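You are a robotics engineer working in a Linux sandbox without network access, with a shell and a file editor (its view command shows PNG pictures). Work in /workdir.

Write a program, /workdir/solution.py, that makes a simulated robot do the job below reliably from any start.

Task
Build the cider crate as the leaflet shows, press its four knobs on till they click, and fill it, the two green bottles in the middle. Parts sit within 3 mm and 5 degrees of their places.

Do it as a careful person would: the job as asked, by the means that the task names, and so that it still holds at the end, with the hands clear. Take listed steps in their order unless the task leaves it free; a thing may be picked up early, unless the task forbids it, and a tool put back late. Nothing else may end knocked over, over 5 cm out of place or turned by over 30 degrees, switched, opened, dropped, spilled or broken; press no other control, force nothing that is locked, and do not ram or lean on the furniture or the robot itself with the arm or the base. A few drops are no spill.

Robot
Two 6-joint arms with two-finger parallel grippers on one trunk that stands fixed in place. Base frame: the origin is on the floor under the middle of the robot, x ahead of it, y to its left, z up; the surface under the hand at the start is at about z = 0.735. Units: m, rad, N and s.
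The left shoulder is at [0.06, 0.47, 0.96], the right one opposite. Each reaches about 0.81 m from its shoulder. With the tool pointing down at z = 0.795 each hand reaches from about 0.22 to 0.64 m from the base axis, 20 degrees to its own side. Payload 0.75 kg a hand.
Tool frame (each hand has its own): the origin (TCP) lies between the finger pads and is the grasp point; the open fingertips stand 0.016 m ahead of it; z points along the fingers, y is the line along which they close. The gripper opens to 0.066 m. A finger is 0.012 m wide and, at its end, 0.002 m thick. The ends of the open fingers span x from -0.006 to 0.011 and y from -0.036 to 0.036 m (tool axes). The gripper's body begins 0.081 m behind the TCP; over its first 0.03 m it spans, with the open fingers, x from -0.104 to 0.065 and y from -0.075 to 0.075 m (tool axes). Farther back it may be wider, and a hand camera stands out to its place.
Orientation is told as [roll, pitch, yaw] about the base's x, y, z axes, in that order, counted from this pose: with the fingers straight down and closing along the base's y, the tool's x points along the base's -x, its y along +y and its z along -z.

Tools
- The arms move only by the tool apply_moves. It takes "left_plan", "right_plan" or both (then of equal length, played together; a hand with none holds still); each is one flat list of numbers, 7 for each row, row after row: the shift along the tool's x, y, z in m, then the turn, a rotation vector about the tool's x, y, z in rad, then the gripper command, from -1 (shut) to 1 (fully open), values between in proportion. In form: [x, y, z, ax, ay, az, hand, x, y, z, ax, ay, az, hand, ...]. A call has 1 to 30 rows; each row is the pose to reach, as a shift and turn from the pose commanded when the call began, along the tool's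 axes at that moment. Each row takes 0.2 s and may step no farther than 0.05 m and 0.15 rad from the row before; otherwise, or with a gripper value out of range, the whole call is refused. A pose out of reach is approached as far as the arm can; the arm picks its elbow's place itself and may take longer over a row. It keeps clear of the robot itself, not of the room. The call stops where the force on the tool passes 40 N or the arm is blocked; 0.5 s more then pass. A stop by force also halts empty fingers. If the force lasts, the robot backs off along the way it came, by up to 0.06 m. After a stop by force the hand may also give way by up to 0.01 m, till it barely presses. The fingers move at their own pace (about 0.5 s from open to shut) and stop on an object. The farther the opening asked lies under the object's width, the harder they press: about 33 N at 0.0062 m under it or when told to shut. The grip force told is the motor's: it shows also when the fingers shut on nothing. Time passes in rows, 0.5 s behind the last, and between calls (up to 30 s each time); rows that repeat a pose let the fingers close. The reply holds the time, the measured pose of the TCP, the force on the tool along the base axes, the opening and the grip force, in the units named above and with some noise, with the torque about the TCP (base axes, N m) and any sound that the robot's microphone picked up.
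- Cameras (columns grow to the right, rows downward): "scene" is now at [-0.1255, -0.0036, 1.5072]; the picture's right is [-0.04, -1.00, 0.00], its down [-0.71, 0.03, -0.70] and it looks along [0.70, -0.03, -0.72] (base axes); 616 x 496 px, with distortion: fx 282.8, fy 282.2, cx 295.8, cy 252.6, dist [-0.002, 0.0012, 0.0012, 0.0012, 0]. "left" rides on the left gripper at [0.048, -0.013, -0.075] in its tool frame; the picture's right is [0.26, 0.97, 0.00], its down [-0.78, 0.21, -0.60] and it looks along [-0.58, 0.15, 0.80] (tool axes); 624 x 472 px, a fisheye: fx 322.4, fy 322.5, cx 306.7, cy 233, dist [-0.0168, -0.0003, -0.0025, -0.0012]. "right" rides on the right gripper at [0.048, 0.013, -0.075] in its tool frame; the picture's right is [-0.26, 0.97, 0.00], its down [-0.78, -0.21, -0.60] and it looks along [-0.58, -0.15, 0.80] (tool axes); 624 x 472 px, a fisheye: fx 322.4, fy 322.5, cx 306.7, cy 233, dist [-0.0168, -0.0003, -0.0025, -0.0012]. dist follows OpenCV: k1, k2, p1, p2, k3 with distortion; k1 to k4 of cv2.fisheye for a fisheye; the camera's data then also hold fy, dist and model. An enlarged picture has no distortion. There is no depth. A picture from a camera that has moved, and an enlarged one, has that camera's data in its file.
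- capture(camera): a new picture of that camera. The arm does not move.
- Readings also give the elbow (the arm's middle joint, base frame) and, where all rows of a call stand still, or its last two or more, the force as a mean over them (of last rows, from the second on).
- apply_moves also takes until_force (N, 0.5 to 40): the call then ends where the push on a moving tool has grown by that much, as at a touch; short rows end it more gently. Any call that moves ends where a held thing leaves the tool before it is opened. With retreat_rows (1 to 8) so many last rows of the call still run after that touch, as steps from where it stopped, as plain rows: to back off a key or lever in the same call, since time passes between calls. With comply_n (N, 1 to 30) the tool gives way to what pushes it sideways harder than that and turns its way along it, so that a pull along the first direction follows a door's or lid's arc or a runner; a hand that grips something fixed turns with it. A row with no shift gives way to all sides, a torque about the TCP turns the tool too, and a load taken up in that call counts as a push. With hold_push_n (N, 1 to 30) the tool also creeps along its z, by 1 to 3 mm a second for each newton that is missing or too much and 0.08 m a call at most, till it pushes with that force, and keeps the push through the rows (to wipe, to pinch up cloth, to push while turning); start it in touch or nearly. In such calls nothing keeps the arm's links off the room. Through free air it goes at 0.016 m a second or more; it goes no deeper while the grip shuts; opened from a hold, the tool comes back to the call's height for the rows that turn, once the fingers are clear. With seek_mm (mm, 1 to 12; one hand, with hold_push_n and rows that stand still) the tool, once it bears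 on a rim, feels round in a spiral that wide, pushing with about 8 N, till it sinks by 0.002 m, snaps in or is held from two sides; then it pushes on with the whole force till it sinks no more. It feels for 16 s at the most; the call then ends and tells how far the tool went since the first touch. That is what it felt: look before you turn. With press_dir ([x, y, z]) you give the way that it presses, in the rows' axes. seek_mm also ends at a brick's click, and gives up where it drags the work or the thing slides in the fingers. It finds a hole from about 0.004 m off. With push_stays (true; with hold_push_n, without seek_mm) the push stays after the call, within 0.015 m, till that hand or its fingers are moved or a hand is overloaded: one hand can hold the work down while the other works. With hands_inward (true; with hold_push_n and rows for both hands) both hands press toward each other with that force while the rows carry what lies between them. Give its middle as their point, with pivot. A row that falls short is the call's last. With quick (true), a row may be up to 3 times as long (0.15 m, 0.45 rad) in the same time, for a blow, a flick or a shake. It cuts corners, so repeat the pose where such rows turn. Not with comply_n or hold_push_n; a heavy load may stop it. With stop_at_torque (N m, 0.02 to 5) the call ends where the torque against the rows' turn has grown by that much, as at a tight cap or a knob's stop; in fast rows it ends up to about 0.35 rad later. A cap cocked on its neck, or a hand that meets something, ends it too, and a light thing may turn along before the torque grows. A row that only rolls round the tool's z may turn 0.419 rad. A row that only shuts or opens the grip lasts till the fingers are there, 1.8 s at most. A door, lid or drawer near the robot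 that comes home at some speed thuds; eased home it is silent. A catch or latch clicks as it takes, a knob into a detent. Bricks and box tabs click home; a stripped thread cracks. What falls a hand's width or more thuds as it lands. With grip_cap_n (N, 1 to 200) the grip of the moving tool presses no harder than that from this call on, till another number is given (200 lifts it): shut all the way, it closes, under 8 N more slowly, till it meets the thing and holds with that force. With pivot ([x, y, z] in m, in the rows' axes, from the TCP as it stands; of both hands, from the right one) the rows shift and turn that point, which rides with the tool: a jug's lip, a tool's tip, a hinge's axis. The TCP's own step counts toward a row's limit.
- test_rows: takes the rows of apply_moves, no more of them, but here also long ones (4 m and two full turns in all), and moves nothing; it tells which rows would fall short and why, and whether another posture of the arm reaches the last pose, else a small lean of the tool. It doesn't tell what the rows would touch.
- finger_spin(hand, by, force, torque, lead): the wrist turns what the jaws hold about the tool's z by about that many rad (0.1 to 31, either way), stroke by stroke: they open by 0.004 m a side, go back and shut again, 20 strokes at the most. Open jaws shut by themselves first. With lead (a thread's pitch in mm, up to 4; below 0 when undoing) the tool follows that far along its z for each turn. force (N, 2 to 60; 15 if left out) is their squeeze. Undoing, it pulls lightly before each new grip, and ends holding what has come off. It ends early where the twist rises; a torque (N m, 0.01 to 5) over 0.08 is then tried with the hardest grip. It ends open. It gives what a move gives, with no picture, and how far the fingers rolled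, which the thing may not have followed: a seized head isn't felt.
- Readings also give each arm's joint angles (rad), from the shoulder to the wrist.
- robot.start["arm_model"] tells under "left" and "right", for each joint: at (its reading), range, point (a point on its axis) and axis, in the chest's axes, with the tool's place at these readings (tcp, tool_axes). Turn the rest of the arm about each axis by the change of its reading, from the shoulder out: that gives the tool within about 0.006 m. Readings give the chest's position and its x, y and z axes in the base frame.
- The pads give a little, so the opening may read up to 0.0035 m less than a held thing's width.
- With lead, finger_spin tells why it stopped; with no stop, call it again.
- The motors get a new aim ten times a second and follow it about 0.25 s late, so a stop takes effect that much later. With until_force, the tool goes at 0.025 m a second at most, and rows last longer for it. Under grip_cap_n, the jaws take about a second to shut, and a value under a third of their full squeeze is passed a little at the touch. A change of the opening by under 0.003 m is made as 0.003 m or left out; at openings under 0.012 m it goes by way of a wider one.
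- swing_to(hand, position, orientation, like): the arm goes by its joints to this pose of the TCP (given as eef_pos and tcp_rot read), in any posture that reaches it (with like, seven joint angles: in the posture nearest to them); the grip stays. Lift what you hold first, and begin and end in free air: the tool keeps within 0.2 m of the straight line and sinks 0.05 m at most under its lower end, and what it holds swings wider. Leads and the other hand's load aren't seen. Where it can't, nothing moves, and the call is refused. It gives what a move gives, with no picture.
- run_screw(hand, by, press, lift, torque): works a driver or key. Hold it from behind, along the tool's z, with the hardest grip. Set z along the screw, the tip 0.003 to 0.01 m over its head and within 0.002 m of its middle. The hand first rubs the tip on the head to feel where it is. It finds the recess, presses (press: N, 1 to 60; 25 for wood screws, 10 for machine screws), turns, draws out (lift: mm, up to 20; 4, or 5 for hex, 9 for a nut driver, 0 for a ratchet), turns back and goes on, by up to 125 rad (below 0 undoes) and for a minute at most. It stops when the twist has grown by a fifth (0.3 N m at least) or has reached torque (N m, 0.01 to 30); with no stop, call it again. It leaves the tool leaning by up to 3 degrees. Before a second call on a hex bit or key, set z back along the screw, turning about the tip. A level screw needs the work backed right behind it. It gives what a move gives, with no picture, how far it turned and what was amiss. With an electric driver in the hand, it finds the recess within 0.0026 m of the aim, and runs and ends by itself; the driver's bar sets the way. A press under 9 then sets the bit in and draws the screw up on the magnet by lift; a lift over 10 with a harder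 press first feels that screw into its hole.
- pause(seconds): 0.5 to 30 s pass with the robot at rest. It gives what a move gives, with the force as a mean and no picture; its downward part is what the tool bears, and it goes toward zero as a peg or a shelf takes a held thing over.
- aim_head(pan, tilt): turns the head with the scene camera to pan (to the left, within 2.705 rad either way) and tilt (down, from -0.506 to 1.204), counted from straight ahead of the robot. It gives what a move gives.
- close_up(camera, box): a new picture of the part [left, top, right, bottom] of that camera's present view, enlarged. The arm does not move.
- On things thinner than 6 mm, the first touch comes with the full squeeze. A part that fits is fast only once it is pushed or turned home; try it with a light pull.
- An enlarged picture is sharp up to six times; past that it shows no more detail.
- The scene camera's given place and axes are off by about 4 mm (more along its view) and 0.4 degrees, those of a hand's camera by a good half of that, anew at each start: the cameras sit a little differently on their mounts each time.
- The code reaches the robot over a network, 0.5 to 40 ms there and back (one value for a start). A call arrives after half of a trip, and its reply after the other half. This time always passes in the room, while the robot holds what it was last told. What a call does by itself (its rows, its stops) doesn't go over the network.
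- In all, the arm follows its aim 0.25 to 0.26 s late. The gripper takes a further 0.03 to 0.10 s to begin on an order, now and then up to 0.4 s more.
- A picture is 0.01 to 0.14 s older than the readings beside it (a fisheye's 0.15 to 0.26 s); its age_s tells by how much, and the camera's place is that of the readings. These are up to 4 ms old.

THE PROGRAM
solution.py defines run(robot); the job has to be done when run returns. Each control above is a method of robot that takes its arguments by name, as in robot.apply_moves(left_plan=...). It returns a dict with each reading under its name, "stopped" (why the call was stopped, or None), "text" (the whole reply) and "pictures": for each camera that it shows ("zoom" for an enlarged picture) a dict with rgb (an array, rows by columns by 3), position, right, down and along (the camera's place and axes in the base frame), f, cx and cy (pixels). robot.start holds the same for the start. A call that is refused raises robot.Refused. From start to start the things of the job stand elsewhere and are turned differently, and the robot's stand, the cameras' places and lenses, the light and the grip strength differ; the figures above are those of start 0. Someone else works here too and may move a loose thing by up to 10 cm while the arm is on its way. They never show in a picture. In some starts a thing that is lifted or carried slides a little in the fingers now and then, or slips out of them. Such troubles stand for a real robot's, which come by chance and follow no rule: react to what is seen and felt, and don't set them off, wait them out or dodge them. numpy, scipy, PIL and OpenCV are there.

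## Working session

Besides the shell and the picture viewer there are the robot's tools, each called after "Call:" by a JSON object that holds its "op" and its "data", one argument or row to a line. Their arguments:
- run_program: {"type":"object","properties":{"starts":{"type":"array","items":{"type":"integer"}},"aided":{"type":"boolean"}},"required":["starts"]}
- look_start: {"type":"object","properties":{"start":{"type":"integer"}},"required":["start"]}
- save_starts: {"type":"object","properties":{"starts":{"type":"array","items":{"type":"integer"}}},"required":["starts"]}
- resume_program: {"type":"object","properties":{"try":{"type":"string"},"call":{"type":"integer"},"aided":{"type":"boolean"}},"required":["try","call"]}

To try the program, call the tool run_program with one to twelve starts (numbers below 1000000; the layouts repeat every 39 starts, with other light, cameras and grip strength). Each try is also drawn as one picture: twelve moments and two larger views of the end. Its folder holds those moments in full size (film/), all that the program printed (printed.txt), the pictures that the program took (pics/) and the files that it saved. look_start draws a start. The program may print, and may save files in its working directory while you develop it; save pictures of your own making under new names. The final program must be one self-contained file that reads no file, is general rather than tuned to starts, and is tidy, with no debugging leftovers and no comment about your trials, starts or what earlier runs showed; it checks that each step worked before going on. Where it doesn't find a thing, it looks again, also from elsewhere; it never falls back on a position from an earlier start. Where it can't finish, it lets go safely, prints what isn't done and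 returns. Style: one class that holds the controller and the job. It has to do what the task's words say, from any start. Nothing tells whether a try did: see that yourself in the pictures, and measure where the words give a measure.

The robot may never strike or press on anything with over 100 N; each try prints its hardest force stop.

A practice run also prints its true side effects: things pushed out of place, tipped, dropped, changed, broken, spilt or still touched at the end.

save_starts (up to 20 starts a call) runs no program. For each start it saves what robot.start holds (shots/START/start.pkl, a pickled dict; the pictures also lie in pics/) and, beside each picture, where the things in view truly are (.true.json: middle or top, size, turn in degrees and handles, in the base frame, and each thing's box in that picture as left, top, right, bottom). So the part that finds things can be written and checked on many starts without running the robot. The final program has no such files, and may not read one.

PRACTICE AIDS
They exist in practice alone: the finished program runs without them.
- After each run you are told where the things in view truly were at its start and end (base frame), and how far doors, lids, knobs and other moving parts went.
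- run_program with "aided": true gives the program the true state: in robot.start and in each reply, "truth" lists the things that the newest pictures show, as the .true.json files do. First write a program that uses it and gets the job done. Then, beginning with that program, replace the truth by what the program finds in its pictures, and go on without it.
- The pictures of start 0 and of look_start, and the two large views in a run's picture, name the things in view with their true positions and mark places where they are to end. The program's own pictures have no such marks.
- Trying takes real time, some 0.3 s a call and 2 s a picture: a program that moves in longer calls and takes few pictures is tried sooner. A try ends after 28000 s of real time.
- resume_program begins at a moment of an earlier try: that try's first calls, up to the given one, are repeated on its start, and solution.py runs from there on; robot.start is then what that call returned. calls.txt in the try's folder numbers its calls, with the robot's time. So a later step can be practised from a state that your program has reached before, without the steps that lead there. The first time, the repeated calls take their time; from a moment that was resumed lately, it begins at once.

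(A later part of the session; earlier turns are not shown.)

```bash
cd /workdir; cat src/p5_job.py | head -520
```

```text
# ---------------------------------------------------------------- the job

ON_TABLE = np.array([1, 1, 0.02, 0.05, 0.05, 8])    # a spread, scaled by that of the position
IN_HAND = np.array([0.001, 0.0006, 0.001, 0.006, 0.007, 0.006])     # along the tool's axes
SLIDING = np.array([0.004, 0.0006, 0.004, 0.01, 0.05, 0.01])
ALONG_PADS = np.array([1, 0, 1, 0, 1, 0])           # the errors that shutting fingers leave as they are
RESTING = np.array([0.002, 0.002, 0.0006, 0.003, 0.003, 0.03])      # along a part's own axes
ASKEW = np.array([0.008, 0.008, 0.008, 0.1, 0.1, 0.1])
TIPS = pose((0.006, 0, 0.016))          # where the shut fingers touch things, in the tool frame
SOUGHT = ("long", "short", "leaflet", "divider", "bottle", "knob")      # in this order
SEATED = 0.003, np.radians(5)           # how far a part may be off its place, and turned
DRAG_PUSH = 6
PATIENCE = 70                           # moves and fresh looks, at the most
LOOKOUTS = [(0.47, 0.3), (0.44, 0.5), (0.42, 0.12), (0.3, 0.35)]     # on either side of the table


class CrateBuilder:
    """Keeps the model of the table and of both arms, and does the job with it."""

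    def __init__(self, robot):
        self.robot = robot
        self.things = []
        self.crate = body_of(SHAPES["crate"], pose(), "crate")
        self.head = self.head_belief = self.lens = self.table = None
        self.station = None                 # where the crate is to stand while it is built
        self.fresh = False                  # whether nothing has been moved since the last survey
        self.setbacks = 0                   # since the last part went into its place
        self.snapped = False                # whether the knob in hand was heard to go home
        self.room = {site.name: room_in_crate(site.kind, site.pose, site.step) for site in SITES}
        self.arms = {name: self.new_arm(name) for name in HANDS}
        self.note(robot.start)

    def new_arm(self, name):
        start = self.robot.start
        hand = body_of(None, pose())
        return Record(
            name=name, shoulder=np.add(start["chest position"], start["arm_model"][name]["point"][1]),
            errors=np.zeros(len(ERROR_SPREAD)), doubt=np.diag(ERROR_SPREAD ** 2), last_look=pose(),
            command=None, headings=np.ones(6), trims=np.zeros((2, 6)), failures=[],
            grip=FULL_OPENING, held=None, load=0.0, mount=None, hand=hand,
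            links=[body_of(link_shape(UPPER_ARM, 0.045), pose()),
                   body_of(link_shape(FOREARM, 0.036), pose()), hand])

    # ------------------------------------------------------------ moving

    def note(self, reply):
        """Take in the readings of a reply."""
        self.snapped |= "snap" in str(reply.get("heard"))
        for name, arm in self.arms.items():
            axes = Rotation.from_euler("xyz", reply[name + "_tcp_rot"]).as_matrix() @ DOWN
            arm.reading = pose(reply[name + "_eef_pos"], axes)
            arm.joints = joints_of(arm, arm.reading)
            arm.opening = reply[name + "_opening"]
            arm.force = np.array(reply[name + "_contact_force"])
            self.update_links(arm)

    def update_links(self, arm):
        arm.links[0].pose, arm.links[1].pose, _ = link_poses(arm, arm.joints + arm.errors[:6])
        arm.hand.pose = true_tool(arm, arm.joints, arm.errors)
        arm.hand.shape = hand_shape(round(1000 * arm.opening, 1))
        ride_along(self.things)

    def swing(self, arm, command):
        """Go by the joints to a commanded pose; rows are counted from it afterwards."""
        orientation = Rotation.from_matrix(command[:3, :3] @ DOWN).as_euler("xyz")
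        reply = self.robot.swing_to(hand=arm.name, position=command[:3, 3].tolist(),
                                    orientation=orientation.tolist())
        self.note(reply)
        arm.command = arm.reading if reply["stopped"] else command

    def stay(self, arm):
        """Command the arm to where it is; a stop or a pose out of reach leaves its command unknown."""
        self.swing(arm, link_poses(arm, arm.joints + joint_lag(arm, arm.joints[None], 0, arm.load)[0])[2])

    def send(self, arm, commands, **options):
        """Command a series of poses, in as many rows and calls as that takes."""
        poses = [arm.command]
        for command in commands:
            start, step = poses[-1], twist(inverse(poses[-1]) @ command)
            count = 1 + int(max(length(step[:3]) / 0.045, length(step[3:]) / 0.13))
            poses += [start @ untwist(step * (k + 1) / count) for k in range(count)]
        for first in range(1, len(poses), 22):
            chunk, back = poses[first:first + 22], inverse(arm.command)
            rows = [(*twist(back @ command), 2 * arm.grip / FULL_OPENING - 1) for command in chunk]
            reply = self.robot.apply_moves(**{arm.name + "_plan": np.ravel(rows).tolist()}, **options)
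            self.note(reply)
            arm.command = chunk[-1]
            if reply["stopped"]:
                self.stay(arm)
                break
        return reply

    def follow(self, arm, joints, free=True, push=0.0):
        """Take the arm through rows of joint readings, leading each joint by what it will lag.

        In free air, what the joints still miss at the end trims that lead for later moves.
        """
        for _ in range(10):
            rows = slowed(arm, joints) if arm.load > HEAVY else joints
            rows, last, headings = np.vstack([rows, rows[-1], rows[-1]]), arm.joints, []
            for row in rows:
                moving = np.abs(row - last) > 0.0012
                arm.headings = np.where(moving, np.sign(row - last), arm.headings)
                last = np.where(moving, row, last)
                headings.append(arm.headings)
            headings = np.array(headings)
            if push and len(joints) == 1:
                headings = np.sign(np.round(joint_lag(arm, rows, 0, -push) - joint_lag(arm, rows, 0, 0), 3))
            aims = rows + joint_lag(arm, rows, headings, arm.load - push)
            aims += np.where(headings > 0, arm.trims[1], arm.trims[0])
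            aims[:, 2] = np.maximum(aims[:, 2], CRANK + 0.15)
            reply = self.send(arm, link_poses(arm, aims)[2])
            if not reply["stopped"] or arm.load < HEAVY or burden(arm, arm.reading, arm.load) < EASY_BURDEN:
                break
            joints = joints[length(joints - arm.joints).argmin():]
        if reply["stopped"]:
            raise RuntimeError(f"the {arm.name} arm was stopped: {reply['stopped']}")
        if free and np.abs(joints[-1] - arm.joints).max() > 0.15:
            raise RuntimeError(f"the {arm.name} arm fell short")
        if free:
            gains = 0.6 + 0.25 * np.outer((-1, 1), arm.headings)
            arm.trims = np.clip(arm.trims + gains * (joints[-1] - arm.joints), -0.04, 0.04)
        return reply

    def move(self, arm, goal, free=True):
        self.follow(arm, joints_for(arm, sweep(arm, arm.hand.pose, goal, 0.012)), free)

    def lower(self, arm, frame, goal, stops, span):
        """Ease a frame on the tool down onto its goal, and return how far above it it ended.

        stops are pairs of a height and of how far off the frame may be there, sideways. With
        None for that, it may be touching something, and is not pulled into line.
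        """
        trims = arm.trims
        for height, slack in stops:
            for _ in range(5 if slack else 1):
                self.follow(arm, [gentle_joints(arm, frame, raised(goal, height), span)])
                if not slack:
                    arm.trims = np.clip(arm.trims, trims - 0.005, trims + 0.005)
                here = arm.hand.pose @ frame
                miss = (here - goal)[:3, 3]
                if miss[2] > height + 0.007:
                    arm.trims = trims
                    return miss[2]
                if slack and length(miss[:2]) + span * abs(wrap(yaw_of(here) - yaw_of(goal))) < slack:
                    break
            if slack:
                trims = arm.trims
        arm.trims = trims
        return miss[2]

    def set_grip(self, arm, opening):
        arm.grip = min(opening, FULL_OPENING)
        self.send(arm, [arm.command])

    def other(self, arm):
        return self.arms[HANDS[arm.name == HANDS[0]]]

    def others(self, thing):
        """The things that are neither this one nor riding on it."""
        return [other for other in self.things
                if other is not thing and (thing is None or other.carrier is not thing)]

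    def with_riders(self, thing):
        return [thing] + [other for other in self.things if other.carrier is thing]

    def weight(self, thing):
        return sum(KIT[other.kind].weight for other in self.with_riders(thing))

    def route(self, arm, start, goal, thing=None, seat=None):
        """The best way up, across and down between two poses, or None if there is none."""
        maps = height_maps(self.others(thing))
        load = np.zeros((0, 3)) if thing is None else carry(seat, skin(thing.shape))
        opening = max(arm.opening, arm.grip) if thing is None else KIT[thing.kind].width
        best, least, weight = None, np.inf, 0 if thing is None else self.weight(thing)
        for lift, reach in product((0, 0.02, 0.045, 0.075, 0.11, 0.15, 0.19), (0.575, 0.53, 0.48)):
            level = max(start[2, 3], goal[2, 3]) + lift
            corners = [start, raised(start, level - start[2, 3]), raised(goal, level - goal[2, 3]), goal]
            legs = [sweep(arm, a, b, 0.012) for a, b in zip(corners, corners[1:])]
            path = np.concatenate([legs[0], legs[0][-1:], legs[1], legs[1][-1:], legs[2]])
            limits = [length(wrist_of(arm, end)) - 0.8 * length(path[:, :3, 3] - end[:3, 3]) for end in (start, goal)]
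            path = within_reach(arm, path, np.maximum(reach, np.maximum(*limits)))
            gone = [length(path[:, :3, 3] - end[:3, 3]) for end in (start, goal)]
            cost = (3 * length(np.diff(path[:, :3, 3], axis=0)).sum() + strain(arm, path[1:], weight).mean())
            if cost >= least or np.abs(np.diff(joints_for(arm, path), axis=0)).max() > 0.35:
                continue
            points = np.concatenate([arm_points(arm, path, opening), carry(path, load)], 1)
            under_way = np.minimum(*[length(path[:, :2, 3] - end[:2, 3]) for end in (start, goal)])
            points[..., 2] -= np.minimum(0.5 * under_way, 0.014)[:, None]
            crowd = crowding(maps, points)
            cost += np.where(np.minimum(*gone) < 0.015, np.minimum(crowd, 3), crowd).sum()
            if cost < least:
                best, least = path, cost
        return best

    def travel(self, arm, goal):
        path = self.route(arm, arm.hand.pose, goal, arm.held, arm.held and arm.held.seat)
        if path is None:
            raise RuntimeError(f"the {arm.name} arm has no way to {goal[:3, 3].round(3)}")
        self.follow(arm, joints_for(arm, path[::-2][::-1]))

    def rest_pose(self, arm):
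        return tool_at(arm.shoulder + (0.2, 0.08 * np.sign(arm.shoulder[1]), 0.08), 0.0)

    def park(self, arm):
        if length(arm.hand.pose[:3, 3] - self.rest_pose(arm)[:3, 3]) > 0.05:
            self.travel(arm, self.rest_pose(arm))

    # ------------------------------------------------------------ seeing

    def view(self, picture, body, mount):
        built = [thing for thing in self.things if thing.site or thing is self.crate]
        rims = cv2.morphologyEx(height_maps(built)[0], cv2.MORPH_CLOSE, np.ones((31, 31), np.uint8))
        return Record(picture=picture, body=body, mount=mount, things=self.things, rims=rims,
                      image=cv2.GaussianBlur(picture["rgb"].astype(np.float32), (0, 0), 0.7),
                      robot=[link for arm in self.arms.values() for link in arm.links])

    def hand_view(self, arm):
        picture = self.robot.capture(camera=arm.name)["pictures"][arm.name]
        if arm.mount is None:
            arm.mount = inverse(arm.reading) @ camera_pose(picture)
        return self.view(picture, arm.hand, arm.mount)

    def scene_view(self, points):
        """A close-up from the head that takes in these points."""
        pixels = project(self.lens, carry(inverse(self.head.pose), points))
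        low, high, whole = pixels.min(0), pixels.max(0), np.array(self.lens["rgb"].shape[1::-1])
        size = whole * np.clip(((high - low + 8) / whole).max(), 1 / 6, 1)
        corner = np.clip((low + high - size) / 2, 0, whole - size)
        reply = self.robot.close_up(camera="scene", box=[int(v) for v in (*corner, *(corner + size))])
        return self.view(reply["pictures"]["zoom"], self.head, pose())

    def table_views(self):
        return [self.scene_view([(x, y, z) for x, z in ((0.2, TABLE), (0.82, TABLE + 0.18)) for y in band])
                for band in ((0.1, 0.7), (-0.25, 0.3), (-0.7, -0.1))]

    def all_of(self, kind):
        return [thing for thing in self.things if thing.kind == kind]

    def parts(self):
        return [thing for thing in self.things if thing.kind not in ("rack", "leaflet")]

    def forget(self, thing):
        self.things[:] = self.others(thing)

    def settle(self, views, thing, spread, reach=16):
        """Fit one thing on the table, with whatever rides on it, to the views.

        The first thing of all has to tell the errors of the head's camera as well. A slat that
        fits badly is also tried on its other side.
        """
        group = self.with_riders(thing)
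        ride_along(group[1:])
        beliefs = [belief(thing, spread * ON_TABLE)] + [self.head_belief] * (len(self.things) == 1)
        fit = fit_poses(views, group, beliefs, (reach,))
        if thing.kind in SLAT_LENGTH and agreement(fit, thing) < 0.75:
            before = thing.shape, thing.on_edge, thing.pose
            thing.shape, thing.on_edge = SHAPES[thing.kind + " on edge" * (not thing.on_edge)], not thing.on_edge
            other = fit_poses(views, group, beliefs, (reach,))
            if agreement(other, thing) > max(agreement(fit, thing) + 0.15, 0.6):
                return other
            thing.shape, thing.on_edge, thing.pose = before
        return fit

    def search(self, views, kind):
        """Add things of a kind that show in the views and are not known yet, the clearest first."""
        found, rack = [], self.all_of("rack")
        for place in sightings(views, kind, self.table, KIT[kind].count + 3):
            if kind == "divider" and (not rack or length((place - rack[0].pose)[:3, 3]) < 0.05):
                place = raised(place, RACK_BED)
            thing = body_of(SHAPES.get(kind, SHAPES["brown"]), place, kind)
            self.things.append(thing)
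            if kind == "bottle":
                thing.glass = glass_colour(views, thing)
                thing.shape = SHAPES[thing.glass]
            if kind in ("leaflet", "divider"):
                self.settle(views, thing, np.array([0.03, 0.006, 0.006, 0.006, 0.006, 0.006]), 50)
            fit = self.settle(views, thing, 0.006)
            self.forget(thing)
            if confirmed(fit, thing):
                found.append((agreement(fit, thing) * np.trace(fit.found[id(thing)]) ** 0.3, thing))
        for _, thing in sorted(found, key=lambda pair: -pair[0]):
            tops = height_maps([other for other in self.things if other.kind != "rack"])[0]
            inside = carry(thing.pose, 0.8 * thing.shape.points)
            if kind in self.missing() and (inside[:, 2] < read_map(tops, inside)).mean() < 0.1:
                self.things.append(thing)
        for thing in self.all_of(kind):
            if not thing.carrier:
                self.settle(views, thing, 0.004)

    def find_crate(self, views):
        """Find the crate by its colour, or else near where it was, with what is built on it."""
        last, group = self.crate.pose, [thing for thing in self.things if thing.carrier is self.crate]
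        self.forget(self.crate)
        places = sightings(views, "crate", self.table, 3)
        self.things += [self.crate, *group]
        shifts = sorted(product(np.arange(-0.12, 0.13, 0.03), repeat=2), key=length)
        for place in places + [shifted(last, (x, y, 0)) for x, y in shifts if group]:
            self.crate.pose = upright(*place[:3, 3], yaw_of(last) + wrap(yaw_of(place) - yaw_of(last), np.pi))
            self.settle(views, self.crate, 0.012, 36)
            if confirmed(self.settle(views, self.crate, 0.003), self.crate):
                return
        self.crate.pose = last
        ride_along(self.things)
        raise RuntimeError("the crate is not to be seen")

    def missing(self):
        return [kind for kind in SOUGHT if len(self.all_of(kind)) < KIT[kind].count]

    def survey(self):
        """Check the whole table from the head, and look for whatever is gone or not yet known."""
        for arm in self.arms.values():
            self.park(arm)
        views = self.table_views()
        for thing in self.parts():
            if not thing.carrier and thing is not self.crate and refuted(self.settle(views, thing, 0.003), thing):
                self.forget(thing)
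        if not self.all_of("crate") or not (self.crate.carrier or confirmed(self.settle(views, self.crate, 0.003), self.crate)):
            self.find_crate(views)
        for kind in (kind for _ in range(3) for kind in self.missing()):
            self.search(views, kind)
            standing = [thing for thing in self.parts() if not thing.carrier]
            fit_poses(views, self.parts(), [self.head_belief] + [belief(thing, 0.004 * ON_TABLE) for thing in standing], ())
        self.place_rack()
        self.fresh = True

    def place_rack(self):
        """The rack is known by the two dividers that stand in it."""
        places = [thing.pose for thing in self.all_of("divider") if not thing.carrier]
        if len(places) == 2 and length((places[0] - places[1])[:3, 3]) < 0.06:
            self.things[:] = [thing for thing in self.things if thing.kind != "rack"]
            middle = (places[0] + places[1])[:2, 3] / 2
            self.things.append(body_of(SHAPES["rack"], upright(*middle, TABLE, yaw_of(places[0])), "rack"))

    def look_around(self):
        """Search with the hands' cameras for what the head cannot see."""
        for (x, y), arm in product(LOOKOUTS, sorted(self.arms.values(), key=lambda arm: arm.shoulder[1])):
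            if set(self.missing()) - {"leaflet"}:
                self.park(self.other(arm))
                self.travel(arm, tool_at((x, y * np.sign(arm.shoulder[1]), 1.0), 0.0, 0.15))
                views = self.look(arm).views
                for kind in self.missing():
                    self.search(views, kind)
        for kind in set(self.missing()) - {"leaflet"}:
            raise RuntimeError(f"a {kind} is not to be found")

    def start_up(self):
        """Swing the arms out of the head's sight, find the things and learn the cameras' errors."""
        for arm in self.arms.values():
            self.swing(arm, self.rest_pose(arm))
        self.robot.aim_head(pan=0.0, tilt=0.92)
        self.lens = self.robot.capture(camera="scene")["pictures"]["scene"]
        self.head = body_of(None, camera_pose(self.lens))
        self.head_belief = belief(self.head, (0.004, 0.004, 0.009, 0.007, 0.007, 0.007))
        overview = self.view(self.lens, self.head, pose())
        self.table = table_top(overview)
        self.survey()
        self.table = table_top(overview)
        for arm in self.arms.values():
            self.travel(arm, tool_at(arm.shoulder * (1, 0.75, 1) + (0.26, 0, 0.04), 0.0))
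            self.find_mount(arm)
            self.look(arm)
            self.park(arm)

    def find_mount(self, arm):
        """Measure where the camera sits on the hand, from the open fingers in its picture."""
        view = self.hand_view(arm)
        camera = body_of(None, arm.hand.pose @ arm.mount)
        view.body, view.mount, view.things = camera, pose(), []
        fit_poses([view], [arm.hand], [belief(camera, [0.003] * 3 + [0.004] * 3)], (24, 10))
        arm.mount = inverse(arm.hand.pose) @ camera.pose

    def look(self, arm, beliefs=(), scene=()):
        """Measure the hand, and the things that have beliefs, against all that is in sight.

        The hand's own camera is used, and the head's as well if there are things to aim it at.
        What is seen of the hand corrects the arm's errors, as in a Kalman filter.
        """
        moved = twist(inverse(arm.last_look) @ arm.reading)
        keep = np.exp(-(length(moved[:3]) + 0.2 * length(moved[3:])) / 0.12)
        fading = np.ones(len(arm.errors))
        fading[PASSING] = keep
        arm.errors = arm.errors * fading
        arm.doubt = arm.doubt * np.outer(fading, fading) + np.diag((1 - fading ** 2) * ERROR_SPREAD ** 2)
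        arm.last_look = arm.reading
        self.update_links(arm)
        views = [self.hand_view(arm)]
        if scene:
            views.append(self.scene_view(np.vstack([carry(body.pose, body.shape.points) for body in scene])))
        slopes = error_slopes(arm)
        doubt, before = slopes @ arm.doubt @ slopes.T, arm.hand.pose
        reach = int(np.clip(900 * np.sqrt(np.trace(doubt[3:, 3:])), 18, 50))
        fit = fit_poses(views, [*self.parts(), arm.hand], [belief(arm.hand, doubt), *beliefs], (reach, 12))
        gain = arm.doubt @ slopes.T @ np.linalg.inv(doubt)
        settled = fit.scatter[id(arm.hand)] + np.diag([0.0004] * 3 + [0.002] * 3) ** 2
        arm.errors = arm.errors + gain @ twist(inverse(before) @ arm.hand.pose)
        arm.doubt = arm.doubt + gain @ (settled - doubt) @ gain.T
        for thing in self.things:
            if thing.carrier:
                thing.seat = inverse(thing.carrier.pose) @ thing.pose
        self.update_links(arm)
        return Record(views=views, **vars(fit))

    def check(self, fit, needed):
        """Make sure that a look showed the needed things, and left none of the others in doubt."""
        for thing in self.parts():
            if any(thing is other for other in needed):
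                gone = refuted(fit, thing) or not (self.fresh or confirmed(fit, thing))
            else:
                gone = (not self.fresh and not thing.carrier and refuted(fit, thing) and
                        refuted(self.settle(fit.views, thing, 0.003), thing))
            if gone:
                if not thing.site and thing is not self.crate:
                    self.forget(thing)
                raise RuntimeError(f"a {thing.kind} is not where it was")

    # ------------------------------------------------------------ planning

    def open_sites(self):
        taken = {thing.site for thing in self.things}
        return [site for site in SITES if site.name not in taken]

    def under_way(self):
        """The things that are in a hand, or wait in the crate for the other hand."""
        return [thing for thing in self.things if thing.carrier and not thing.site and thing is not self.crate]

    def loose(self, site):
        """The things that could go to a site; one that is under way comes before all others."""
        def fitting(things):
            return [thing for thing in things if (thing.kind, thing.glass, thing.site) == (site.kind, site.glass, None)]

        return fitting(self.under_way()) or fitting(self.things)

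    def free_sites(self):
        """The open sites of the step in hand; those at which a thing is waiting come last."""
        sites = [site for site in self.open_sites() if site.step == self.open_sites()[0].step]
        waiting = [thing.seat for thing in self.under_way() if thing.carrier is self.crate]
        return [site for site in sites
                if all(length((seat - site.pose)[:2, 3]) > 0.03 for seat in waiting)] or sites

    def next_sites(self):
        """The sites to fill next; for knobs and bottles only the one farthest from them."""
        sites = self.free_sites()
        if sites[0].kind not in ROUND:
            return sites
        stock = np.mean([thing.pose[:3, 3] for thing in self.all_of(sites[0].kind) if not thing.site], 0)
        shoulder = min((arm.shoulder for arm in self.arms.values()), key=lambda point: length(point - stock))
        return [max(sites, key=lambda site: (any(thing.glass == site.glass for thing in self.under_way()),
                                             length((self.crate.pose @ site.pose)[:3, 3] - shoulder)))]

    def effort(self, arm, spec, tools, costs, load, rise, maps):
        """Add to the costs of tool poses their strain, also higher by rise, and their want of room.

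        Poses like those at which the arm has had setbacks cost more. Those that are sure to cost
        more than the best may be passed over, and count as impossible.
        """
        costs = np.broadcast_to(costs, tools.shape[:-2])
        for failure in arm.failures:
            costs = costs + 1.5 * np.exp(-(((tools - failure)[..., :2, :] * (3, 3, 3, 30)) ** 2).sum((-1, -2)))
        order = np.flatnonzero(np.isfinite(costs + stretch(arm, tools, load)))
        poses, result = tools.reshape(-1, 4, 4)[order], np.full(costs.shape, np.inf)
        costs = costs.flat[order] + np.maximum(*[strain(arm, raised(poses, height), load) for height in (0, rise)])
        ranks = np.argsort(costs)[:np.isfinite(costs).sum()]
        for chunk in np.array_split(ranks, 1 + len(ranks) // 180):
            if len(chunk) and costs[chunk[0]] < result.min():
                points = arm_points(arm, poses[chunk], spec.width + FINGER_ROOM)
                result.flat[order[chunk]] = costs[chunk] + crowding(maps, points)
        return result

    def plan(self, thing, goals, rise, penalties=0.0):
        """The ways to bring a thing to one of the goals in a single go; if it is held, in that grip."""
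        spec, turns, load = KIT[thing.kind], turns_of(thing.kind), self.weight(thing)
        maps = height_maps(self.others(thing))
        near = height_maps(self.things) if thing is self.crate else maps
        ends = (goals[:, None] @ turns).reshape(-1, 4, 4)
        penalties = np.repeat(np.broadcast_to(penalties, len(goals)), len(turns))
        clear, ways = spec.top - spec.grip + 0.03, []
        for arm in self.arms.values():
            if arm.held is thing:
                grips, costs = inverse(thing.seat)[None], np.zeros(1)
            elif self.other(arm).held is thing:
                continue
            else:
                grips, costs = all_grips(thing.kind)
                tools = thing.pose @ grips
                costs = costs + np.maximum(burden(arm, tools, load) - EASY_BURDEN, 0) * 3
                costs = self.effort(arm, spec, tools, costs, 0.0, clear, near)
                grips, costs = grips[costs.argmin(0), np.arange(grips.shape[1])], costs.min(0)
            grips, costs = grips[np.isfinite(costs)], costs[np.isfinite(costs)]
            totals = self.effort(arm, spec, ends @ grips[:, None], costs[:, None] + penalties, load, max(rise, clear), maps)
            ways += [Record(arm=arm, thing=thing, spec=spec, grip=grip, site=None, final=False, goal=ends[total.argmin()],
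                            rise=rise, choice=total.argmin() // len(turns), cost=total.min())
                     for grip, total in zip(grips, totals) if np.isfinite(total).any()]
        return ways

    def lift_off(self, arm, thing, tool):
        """The two poses by which a hand gets a thing clear of what is round it, or None.

        Where the shoulder is too weak to lift it, the thing is first slid nearer on the table.
        """
        nearer = within_strength(arm, tool, self.weight(thing))
        slide = (nearer - tool)[:3, 3]
        points = carry(thing.pose, skin(thing.shape)) + np.linspace(0, 1, 5)[:, None, None] * slide
        tops = read_map(height_maps(self.others(thing))[1], points) - points[..., 2]
        if thing.carrier is self.crate:
            tops[:] = TABLE + next(rims[0] for kind, _, rims, _ in STEPS if kind == thing.kind) - thing.pose[2, 3]
        if length(slide) and tops[1:].max() > 0.003:
            return None
        return raised(nearer, 0.004 * bool(length(slide))), raised(nearer, max(0.025, tops.max() + HOVER))

    def best_way(self, ways):
        """The cheapest of the ways for which the arm has routes, or None."""
        for way in sorted(ways, key=lambda way: way.cost)[:12]:
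            arm, start = way.arm, way.thing.pose @ way.grip
            lifted = [start] if arm.held else self.lift_off(arm, way.thing, start)
            if lifted is None:
                continue
            legs = [(lifted[-1], raised(way.goal @ way.grip, max(way.rise, 0.025)), way.thing, inverse(way.grip))]
```

```bash
cd /workdir; sed -n 520,960p src/p5_job.py
```

```text
            legs = [(lifted[-1], raised(way.goal @ way.grip, max(way.rise, 0.025)), way.thing, inverse(way.grip))]
            legs += [(arm.hand.pose, raised(start, way.spec.top - way.spec.grip + 0.03))] * (not arm.held)
            if all(self.route(arm, *leg) is not None for leg in legs):
                return way
        return None

    def ways_in(self, things, sites, penalties=None):
        """Ways to bring things straight to one of the sites: to stay, or with penalties only to wait."""
        goals = self.crate.pose @ np.array([site.pose for site in sites])
        ways = [way for thing in things for way in
                self.plan(thing, goals, sites[0].entries[0] + HOVER, 0.0 if penalties is None else penalties)]
        for way in ways:
            way.site, way.final = sites[way.choice], penalties is None
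        return ways

    def onward(self, places, sites):
        """The cost of bringing a thing from each of the places (rows) to each of the sites."""
        frame = self.crate.pose if self.at_station() else self.station
        (grips, costs), load, totals = all_grips(sites[0].kind), KIT[sites[0].kind].weight, []
        for arm in self.arms.values():
            give = np.array([(self.room[site.name] + strain(arm, raised(frame @ site.pose, site.entries[0] + HOVER) @ grips, load)).min(0)
                             for site in sites])
            useful = np.isfinite(give).any(0)
            take = strain(arm, places[:, None, None] @ grips[:, useful], load).min(1) + costs[useful]
            totals.append((take[:, None] + give[:, useful]).min(-1, initial=HOPELESS))
        return np.min(totals, 0)

    def ways_aside(self, thing, sites=(), shunned=()):
        """Ways to a free spot, from which the thing can go on with ease to one of the sites.

        Without sites, it is put where it best fills the gap that the rest of its kind leave.
        """
        spots = spots_on(self.table, thing.shape, 0.025, 1 if thing.kind in ROUND else 6)
        in_place = self.things + [body_of(SHAPES["crate"], self.station, "crate")]
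        spots = spots[~np.any([in_the_way(thing, spots, other) for other in in_place], 0)]
        for other in shunned:
            spots = spots[length((spots - other.pose)[:, :2, 3]) > ELBOW_ROOM + other.shape.high[1] + 0.02]
        costs = HANDLING.get(thing.kind, 0) * (1 + thing.moves) + 2 * length(spots[:, :2, 3] - thing.pose[:2, 3])
        later = [site for site in self.open_sites() if (site.kind, site.glass) == (thing.kind, thing.glass)]
        if sites:
            costs += self.onward(spots, sites).min(1)
        elif later:
            rest = [other.pose for other in self.loose(later[0]) if other is not thing]
            table = self.onward(np.reshape(rest, (-1, 4, 4)), later).clip(0, 8)
            tables = [np.delete(table, column, 1) for column in range(len(later))]
            left = np.array([table[linear_sum_assignment(table)].sum() for table in tables])
            costs += (self.onward(spots, later).clip(0, 10) + left - left.min()).min(1)
        return self.plan(thing, spots[costs < HOPELESS], HOVER, costs[costs < HOPELESS])

    def at_station(self):
        return not self.crate.carrier and alike(self.crate.pose, self.station, 0.015)

    def ways_on(self, sites):
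        """Ways toward the sites: straight there or, where that is hard, to the other hand."""
        kind, things = sites[0].kind, self.loose(sites[0])
        ways = self.ways_in(things, sites)
        if kind in HANDLING and min([way.cost for way in ways], default=np.inf) > 4:
            ways += [way for thing in things for way in self.ways_aside(thing, sites)]
            spare = [site for site in self.free_sites() if all(site is not other for other in sites)]
            if spare and not any(thing.carrier is self.crate for thing in things):
                onward = self.onward(self.crate.pose @ np.array([site.pose for site in spare]), sites)
                ways += self.ways_in(things, spare, HANDLING[kind] + onward.min(1))
        return ways

    def make_room(self, things):
        """A way to take off a bottle that stands near one of the things, or None."""
        gaps = [(length((bottle.pose - thing.pose)[:2, 3]) - thing.shape.high[1], bottle)
                for bottle, thing in product(self.all_of("bottle"), things) if not bottle.carrier and bottle is not thing]
        for gap, bottle in sorted(gaps, key=lambda pair: pair[0]):
            way = gap < ELBOW_ROOM and self.best_way(self.ways_aside(bottle, (), things))
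            if way:
                return way
        return None

    def next_way(self):
        """The next single move that the job needs, or None if none can be found."""
        if self.at_station():
            sites = self.next_sites()
            things, ways = self.loose(sites[0]), self.ways_on(sites)
        else:
            things = [other for other in self.others(self.crate)
                      if other.kind in HANDLING and in_the_way(self.crate, self.station, other)]
            ways = ([way for thing in things for way in self.ways_aside(thing)] if things else
                    self.plan(self.crate, self.station[None], HOVER))
        held = next((arm.held for arm in self.arms.values() if arm.held), None)
        if not held:
            return self.best_way(ways) or self.make_room(things) or self.make_room([self.crate])
        hopeful = self.setbacks < 2 or held.kind not in HANDLING
        way = hopeful and self.best_way([way for way in ways if way.thing is held])
        return way or held.kind in HANDLING and self.best_way(self.ways_aside(held))

    def rehearse(self, station, limit):
        """What the rest of the job costs with the crate at a station, played through in a copy of the model."""
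        model, total = copy(self), 0.0
        model.things, model.crate, model.arms = deepcopy((self.things, self.crate, self.arms))
        model.station, model.setbacks = station, 0
        while model.open_sites():
            way = total < limit and model.next_way()
            if not way:
                return total + HOPELESS * len(model.open_sites())
            total += way.cost + (way.thing is model.crate) * self.crate_handling()
            way.arm.held, way.thing.carrier, way.thing.pose = None, None, way.goal
            model.arrived(way)
        return total

    def crate_handling(self):
        return HANDLING["crate"] * (self.weight(self.crate) / KIT["crate"].weight) ** 3

    def rough_costs(self, frames):
        """A quick guess at the cost of the rest of the job for each crate pose, the first being its own."""
        tops, arms = height_maps(self.others(self.crate))[0], self.arms.values()
        room = room_in_crate("crate", pose(), self.open_sites()[0].step)
        lifting = np.array([rough_effort(arm, "crate", frames, room, 0.06, tops) for arm in arms])
        costs = ((lifting + lifting[:, :1].clip(0, 12)).min(0) + self.crate_handling() +
                 2 * length(frames[:, :2, 3] - self.crate.pose[:2, 3]) +
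                 sum(in_the_way(self.crate, frames, other) * 1.5 * HANDLING.get(other.kind, HOPELESS)
                     for other in self.others(self.crate)))
        costs[0] = HOPELESS * bool(self.crate.carrier)
        for site in self.open_sites():
            stock = np.reshape([thing.pose for thing in self.loose(site)], (-1, 4, 4))
            open_ = costs < HOPELESS
            costs[open_] += np.min([
                rough_effort(arm, site.kind, frames[open_] @ site.pose, self.room[site.name], site.entries[0] + HOVER, tops) +
                np.mean(rough_effort(arm, site.kind, stock, 0.0, 0.0) > 4) * 1.5 * HANDLING.get(site.kind, HOPELESS)
                for arm in arms], 0)
        return costs

    def choose_station(self):
        """Rehearse the job at the most promising places for the crate, and settle on the best."""
        frames = np.concatenate([self.crate.pose[None], spots_on(self.table, self.crate.shape, 0.018, 12)])
        tried, least = [], np.inf
        for frame in frames[np.argsort(self.rough_costs(frames))]:
            if len(tried) >= (4 if least < HOPELESS else 30):
                break
            if not any(alike(frame, other, 0.03) for other in tried):
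                tried.append(frame)
                total = self.rehearse(frame, min(least, HOPELESS))
                if total < least:
                    least, self.station = total, frame

    # ------------------------------------------------------------ handling

    def grasp(self, way):
        """Come down round a thing from right above it, and grip it."""
        arm, thing, spec = way.arm, way.thing, way.spec
        arm.grip, pads = spec.width + FINGER_ROOM, pose((0, 0, 0.008))
        stops = [(spec.top - spec.grip + 0.008, 0.004), (0.007, 0.0025), (0.0, 0.002)]
        if self.lower(arm, pads, thing.pose @ way.grip @ pads, stops, 0.03) > 0.005:
            raise RuntimeError(f"the fingers did not get down round a {thing.kind}")
        self.set_grip(arm, 0.0)
        if not -0.0035 < arm.opening - spec.width < 0.003:
            if thing is not self.crate and self.setbacks > 1:
                self.forget(thing)
            raise RuntimeError(f"the fingers closed to {arm.opening:.4f} m on a {thing.kind}")
        off = twist(inverse(thing.pose @ way.grip) @ arm.hand.pose) * ALONG_PADS
        thing.carrier, thing.seat, thing.site = arm.hand, inverse(way.grip @ untwist(off)), None
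        arm.held, arm.load = thing, self.weight(thing)

    def pick(self, way):
        """Go to a thing, measure it, grip it and lift it clear."""
        arm, thing, spec = way.arm, way.thing, way.spec
        arm.grip = spec.width + 2 * FINGER_ROOM
        self.travel(arm, raised(thing.pose @ way.grip, spec.top - spec.grip + 0.03))
        if thing.carrier is self.crate:
            beliefs = [belief(thing, RESTING, self.crate), belief(self.crate, 0.002 * ON_TABLE)]
            self.check(self.look(arm, beliefs, self.with_riders(self.crate)), [self.crate])
        else:
            self.check(self.look(arm, [belief(thing, 0.003 * ON_TABLE)]), [thing])
        self.grasp(way)
        self.lift(arm)

    def lift(self, arm):
        """Get the held thing clear of what is round it."""
        poses = self.lift_off(arm, arm.held, arm.hand.pose)
        if poses is None:
            raise RuntimeError(f"a {arm.held.kind} is too far off to be lifted")
        path = np.concatenate([sweep(arm, a, b, 0.012) for a, b in zip((arm.hand.pose, *poses), poses)])
        self.follow(arm, joints_for(arm, within_reach(arm, path, FARTHEST + 0.004)))

    def release(self, arm, place):
        """Let go of the held thing at a place, and lift the hand clear."""
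        spec, self.fresh = KIT[arm.held.kind], False
        arm.held.pose, arm.held.carrier, arm.held, arm.load = place, None, None, 0.0
        self.follow(arm, [arm.joints], free=False)
        self.set_grip(arm, spec.width + FINGER_ROOM)
        self.move(arm, raised(arm.hand.pose, spec.top - spec.grip + 0.03))

    def measure_held(self, arm, bases):
        """Measure the held thing against the bases, and test whether it has slid between the pads."""
        thing = arm.held
        beliefs = [belief(arm.hand, IN_HAND, thing)] + [belief(base, 0.002 * ON_TABLE) for base in bases]
        fit = self.look(arm, beliefs, [thing, *bases])
        hand = arm.hand.pose
        refit(fit, fit.views, self.with_riders(thing),
              [hand @ pose(axes=about(1, swing)) @ thing.seat for swing in (0, -0.12, 0.12, -0.24, 0.24)],
              lambda: [belief(arm.hand, 0.01 * IN_HAND), belief(arm.hand, SLIDING, thing)])
        thing.seat = inverse(hand) @ thing.pose
        self.update_links(arm)
        self.check(fit, bases)

    def set_down(self, way, base, target):
        """Measure the held thing over its target on the base, and ease it down; again if it sticks."""
        arm, thing = way.arm, way.thing
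        entries = way.site.entries if way.site else []
        stops = [(way.rise - HOVER + height, slack) for height, slack in ((0.008, 0.002), (0.004, 0.001 if entries else 0.002))]
        height = stops[-1][0]
        while height > 0:
            close = any(-0.004 < height - entry < 0.013 for entry in entries)
            height = max(height - (0.003 if close else 0.01), -0.002)
            stops.append((height, None))
        for _ in range(4):
            self.measure_held(arm, [base] if way.site else [])
            if self.lower(arm, thing.seat, base.pose @ target, stops, thing.shape.high[0]) < 0.005:
                return
            self.move(arm, raised(base.pose @ target, way.rise) @ inverse(thing.seat))
        raise RuntimeError(f"a {thing.kind} does not go down")

    def touch(self, thing, spots):
        """Set the shut fingertips of the better placed hand on one of some spots of a thing."""
        (grips, costs), base, options = all_grips("bottle"), thing.carrier or thing, []
        tools = pose(carry(thing.pose, spots)[:, None, None], grips[..., :3, :3]) @ inverse(TIPS)
        maps = height_maps(self.things if thing is self.crate else self.others(thing))
        for arm in self.arms.values():
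            turning = length((tools - arm.hand.pose)[..., :3, :].reshape(*tools.shape[:-2], -1))
            totals = self.effort(arm, KIT["knob"], raised(tools, 0.002), 2 * costs + 0.5 * turning, 0.0, 0.03, maps)
            options.append((totals.min(), arm, tools.reshape(-1, 4, 4)[totals.argmin()]))
        cost, arm, tool = min(options, key=lambda option: option[0])
        if not np.isfinite(cost):
            raise RuntimeError(f"a {thing.kind} cannot be reached")
        spot = inverse(base.pose) @ tool @ TIPS
        self.park(self.other(arm))
        arm.grip = KIT["knob"].width + FINGER_ROOM
        self.travel(arm, raised(tool, 0.022))
        self.check(self.look(arm, [belief(base, 0.002 * ON_TABLE)], [base]), [base])
        arm.grip, self.snapped, self.fresh = 0.0, False, False
        self.lower(arm, TIPS, base.pose @ spot, [(0.011, 0.003), (0.006, 0.0015), (0.0, None)], 0.01)
        return arm

    def press(self, knob):
        """Push a knob with the fingertips, a little harder each time, till it snaps on."""
        arm = self.touch(knob, [(0, 0, KNOB_HEIGHT)])
        joints, start = arm.joints, arm.hand.pose
        with suppress(RuntimeError):
            for push in (8, 13, 18, 22, 26, 30, 34, 38)[:5 + self.setbacks]:
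                if not self.snapped and length((arm.hand.pose - start)[:3, 3]) < 0.009:
                    self.follow(arm, [joints], free=False, push=push)
        sunk = (start - arm.hand.pose)[2, 3]
        self.move(arm, raised(start, 0.025))
        knob.pressed = self.snapped
        if not knob.pressed:
            if sunk > 0.008 and self.setbacks > 1:
                self.forget(knob)
            raise RuntimeError("a knob does not click")
        self.succeed()

    def drag(self, thing):
        """Draw a thing nearer under the fingertips; a slat on its edge is drawn across, to roll it over."""
        x, y, z = thing.shape.high
        arm = self.touch(thing, list(product((-0.06, 0, 0.06), (-0.078, 0.078), [FLOOR_TOP])) if thing is self.crate else
                         [(share * x, 0, z) for share in ((0, -0.4, 0.4) if thing.on_edge else (-0.7, 0.7))])
        inward = unit((arm.shoulder - arm.hand.pose[:3, 3]) * (1, 1, 0))
        shifts = np.outer((-0.03, 0.03), thing.pose[:3, 1]) if thing.on_edge else 0.06 * about(2, (0, -0.6, 0.6)) @ inward
        maps, points = height_maps(self.others(thing)), carry(thing.pose, skin(thing.shape))
        ends = shifted(arm.hand.pose, shifts)
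        costs = (crowding(maps, points + shifts[:, None]).clip(0, 5) + strain(arm, ends, 0.0).clip(0, 20) +
                 crowding(maps, arm_points(arm, raised(ends, 0.002), 0.0)).clip(0, 20))
        self.follow(arm, [arm.joints], free=False, push=DRAG_PUSH)
        self.follow(arm, joints_for(arm, sweep(arm, arm.hand.pose, ends[costs.argmin()], 0.005)), free=False, push=DRAG_PUSH)
        self.move(arm, raised(arm.hand.pose, 0.025))
        self.survey()
        self.station = None

    def arrived(self, way):
        """Enter in the model that a thing has come to the end of its way."""
        thing = way.thing
        thing.moves += 1
        if way.site:
            thing.carrier, thing.site = self.crate, way.site.name if way.final or thing.pressed else None
            thing.seat = inverse(self.crate.pose) @ thing.pose
        ride_along(self.things)

    def inspect(self, way, base, target):
        """See that a thing that was let go is there, and tell its error as a share of what is allowed."""
        thing = way.thing
        beliefs = ([belief(thing, RESTING, base), belief(base, 0.002 * ON_TABLE)] if way.site else
                   [belief(thing, 0.003 * ON_TABLE)])
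        fit = self.look(way.arm, beliefs, self.with_riders(self.crate) + [thing] if way.site else [thing])
        own = refit(fit, fit.views, self.with_riders(thing), raised(thing.pose, np.array((0, 0.012, 0.024))),
                    lambda: [belief(thing, ASKEW)])
        if refuted(own, thing):
            if thing is not self.crate:
                self.forget(thing)
            raise RuntimeError(f"a {thing.kind} is not where it was put")
        off = inverse(base.pose @ target) @ thing.pose
        angle = tilt_of(off) if thing.kind in ROUND else length(turn_of(off))
        return max(length(off[:3, 3]) / SEATED[0], angle / SEATED[1]) * confirmed(own, thing)

    def straighten(self, way, target):
        """Grip a part in the crate once more, and set it right in its place."""
        self.grasp(way)
        stops = [(0.003, 0.001), (-0.002, None)]
        self.lower(way.arm, way.thing.seat, self.crate.pose @ target, stops, way.thing.shape.high[0])
        self.release(way.arm, self.crate.pose @ target)

    def transfer(self, way):
        """Take a thing to its place in the crate, or to a spot on the table."""
        arm, thing = way.arm, way.thing
        base = self.crate if way.site else body_of(None, pose())
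        target = inverse(base.pose) @ way.goal
        self.park(self.other(arm))
        if not arm.held:
            self.pick(way)
        self.travel(arm, raised(way.goal, max(way.rise, 0.025)) @ inverse(thing.seat))
        self.snapped = False
        self.set_down(way, base, target)
        self.release(arm, base.pose @ target)
        thing.pressed = self.snapped and thing.kind == "knob"
        if thing.kind != "knob" or not way.site:        # on its post, a knob's click is its check
            error = self.inspect(way, base, target)
            for _ in range(2):
                if way.final and error > 0.75:
                    self.straighten(way, target)
                    error = self.inspect(way, base, target)
            way.final &= error < 1.3 or thing.moves > 3
        self.arrived(way)
        if way.final:
            self.succeed()

    def succeed(self):
        self.setbacks = 0
        for arm in self.arms.values():
            arm.failures = []

    def recover(self):
        """After trouble: let go of what is not held well, lift the hands clear and look anew."""
        for arm in self.arms.values():
            thing, arm.trims = arm.held, np.zeros((2, 6))
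            arm.failures.append(arm.hand.pose)
            if thing and arm.opening < 0.6 * KIT[thing.kind].width:
                thing.carrier, arm.held, arm.load = None, None, 0.0
                thing.pose = upright(*thing.pose[:2, 3], TABLE, yaw_of(thing.pose))
                ride_along(self.things)
            self.stay(arm)
            if not arm.held:
                self.set_grip(arm, max(arm.grip, arm.opening + FINGER_ROOM))
            if arm.held:
                self.lift(arm)
            elif arm.hand.pose[2, 3] < TABLE + 0.25:
                self.move(arm, within_reach(arm, raised(arm.hand.pose, 0.05), FARTHEST))
        self.survey()
        self.station = None

    # ------------------------------------------------------------ the order of work

    def unpressed(self):
        return [knob for knob in self.all_of("knob") if knob.site and not knob.pressed]

    def out_of_reach(self, thing):
        """Whether the crate or a slat lies where no hand can grip it."""
        if thing.carrier or thing.kind not in ("crate", *SLAT_LENGTH):
            return False
        grips, costs = all_grips(thing.kind)
        return min(strain(arm, thing.pose @ grips, 0.0).min() for arm in self.arms.values()) > 3.5

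    def advance(self):
        """Do the next single thing that the job needs."""
        self.look_around()
        if self.unpressed():
            self.press(self.unpressed()[0])
            return
        for thing in self.parts():
            if thing.on_edge or self.out_of_reach(thing):
                self.drag(thing)
                return
        if self.station is None:
            self.choose_station()
        way = self.next_way()
        if not way:
            raise RuntimeError(f"there is no way to bring a {self.open_sites()[0].kind} to its place")
        self.transfer(way)

    def work(self):
        """Do the job, getting over troubles as they come. Returns what stopped it, if anything."""
        trouble = None
        for _ in range(PATIENCE):
            try:
                if trouble:
                    print("Looking anew:", trouble)
                    self.recover()
                    trouble = None
                elif any(arm.mount is None for arm in self.arms.values()):
                    self.start_up()
                elif self.open_sites():
                    self.advance()
                else:
                    for arm in self.arms.values():
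                        self.park(arm)
                    return None
            except Exception as error:
                trouble = error
                self.setbacks += 1
                if self.setbacks > 6:
                    break
        return trouble or "it takes too many moves"

    def let_go(self, arm):
        """Put down what a hand still holds: on a free spot or, failing that, where it is."""
        thing = arm.held
        self.station = self.crate.pose
        with suppress(Exception):
            self.transfer(self.best_way(self.ways_aside(thing)))
        if arm.held:
            stops = [(height, None) for height in np.arange(thing.pose[2, 3] - TABLE, -0.004, -0.004)]
            place = upright(*thing.pose[:2, 3], TABLE, yaw_of(thing.pose))
            self.lower(arm, thing.seat, place, stops, 0.03)
            self.release(arm, place)

    def run(self):
        """Do the job, or as much of it as can be done, and say how it ended."""
        trouble = self.work()
        if not trouble:
            print("The crate is built, its knobs have clicked and it is filled.")
            return
        for arm in self.arms.values():
            with suppress(Exception):
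                if arm.held:
                    self.let_go(arm)
                self.park(arm)
        left = [site.kind for site in self.open_sites()]
        print(f"Stopped: {trouble}. Knobs not pressed home: {len(self.unpressed())}. Not in place:",
              ", ".join(f"{left.count(kind)} x {kind}" for kind in dict.fromkeys(left)) or "nothing")


def run(robot):
    CrateBuilder(robot).run()
```

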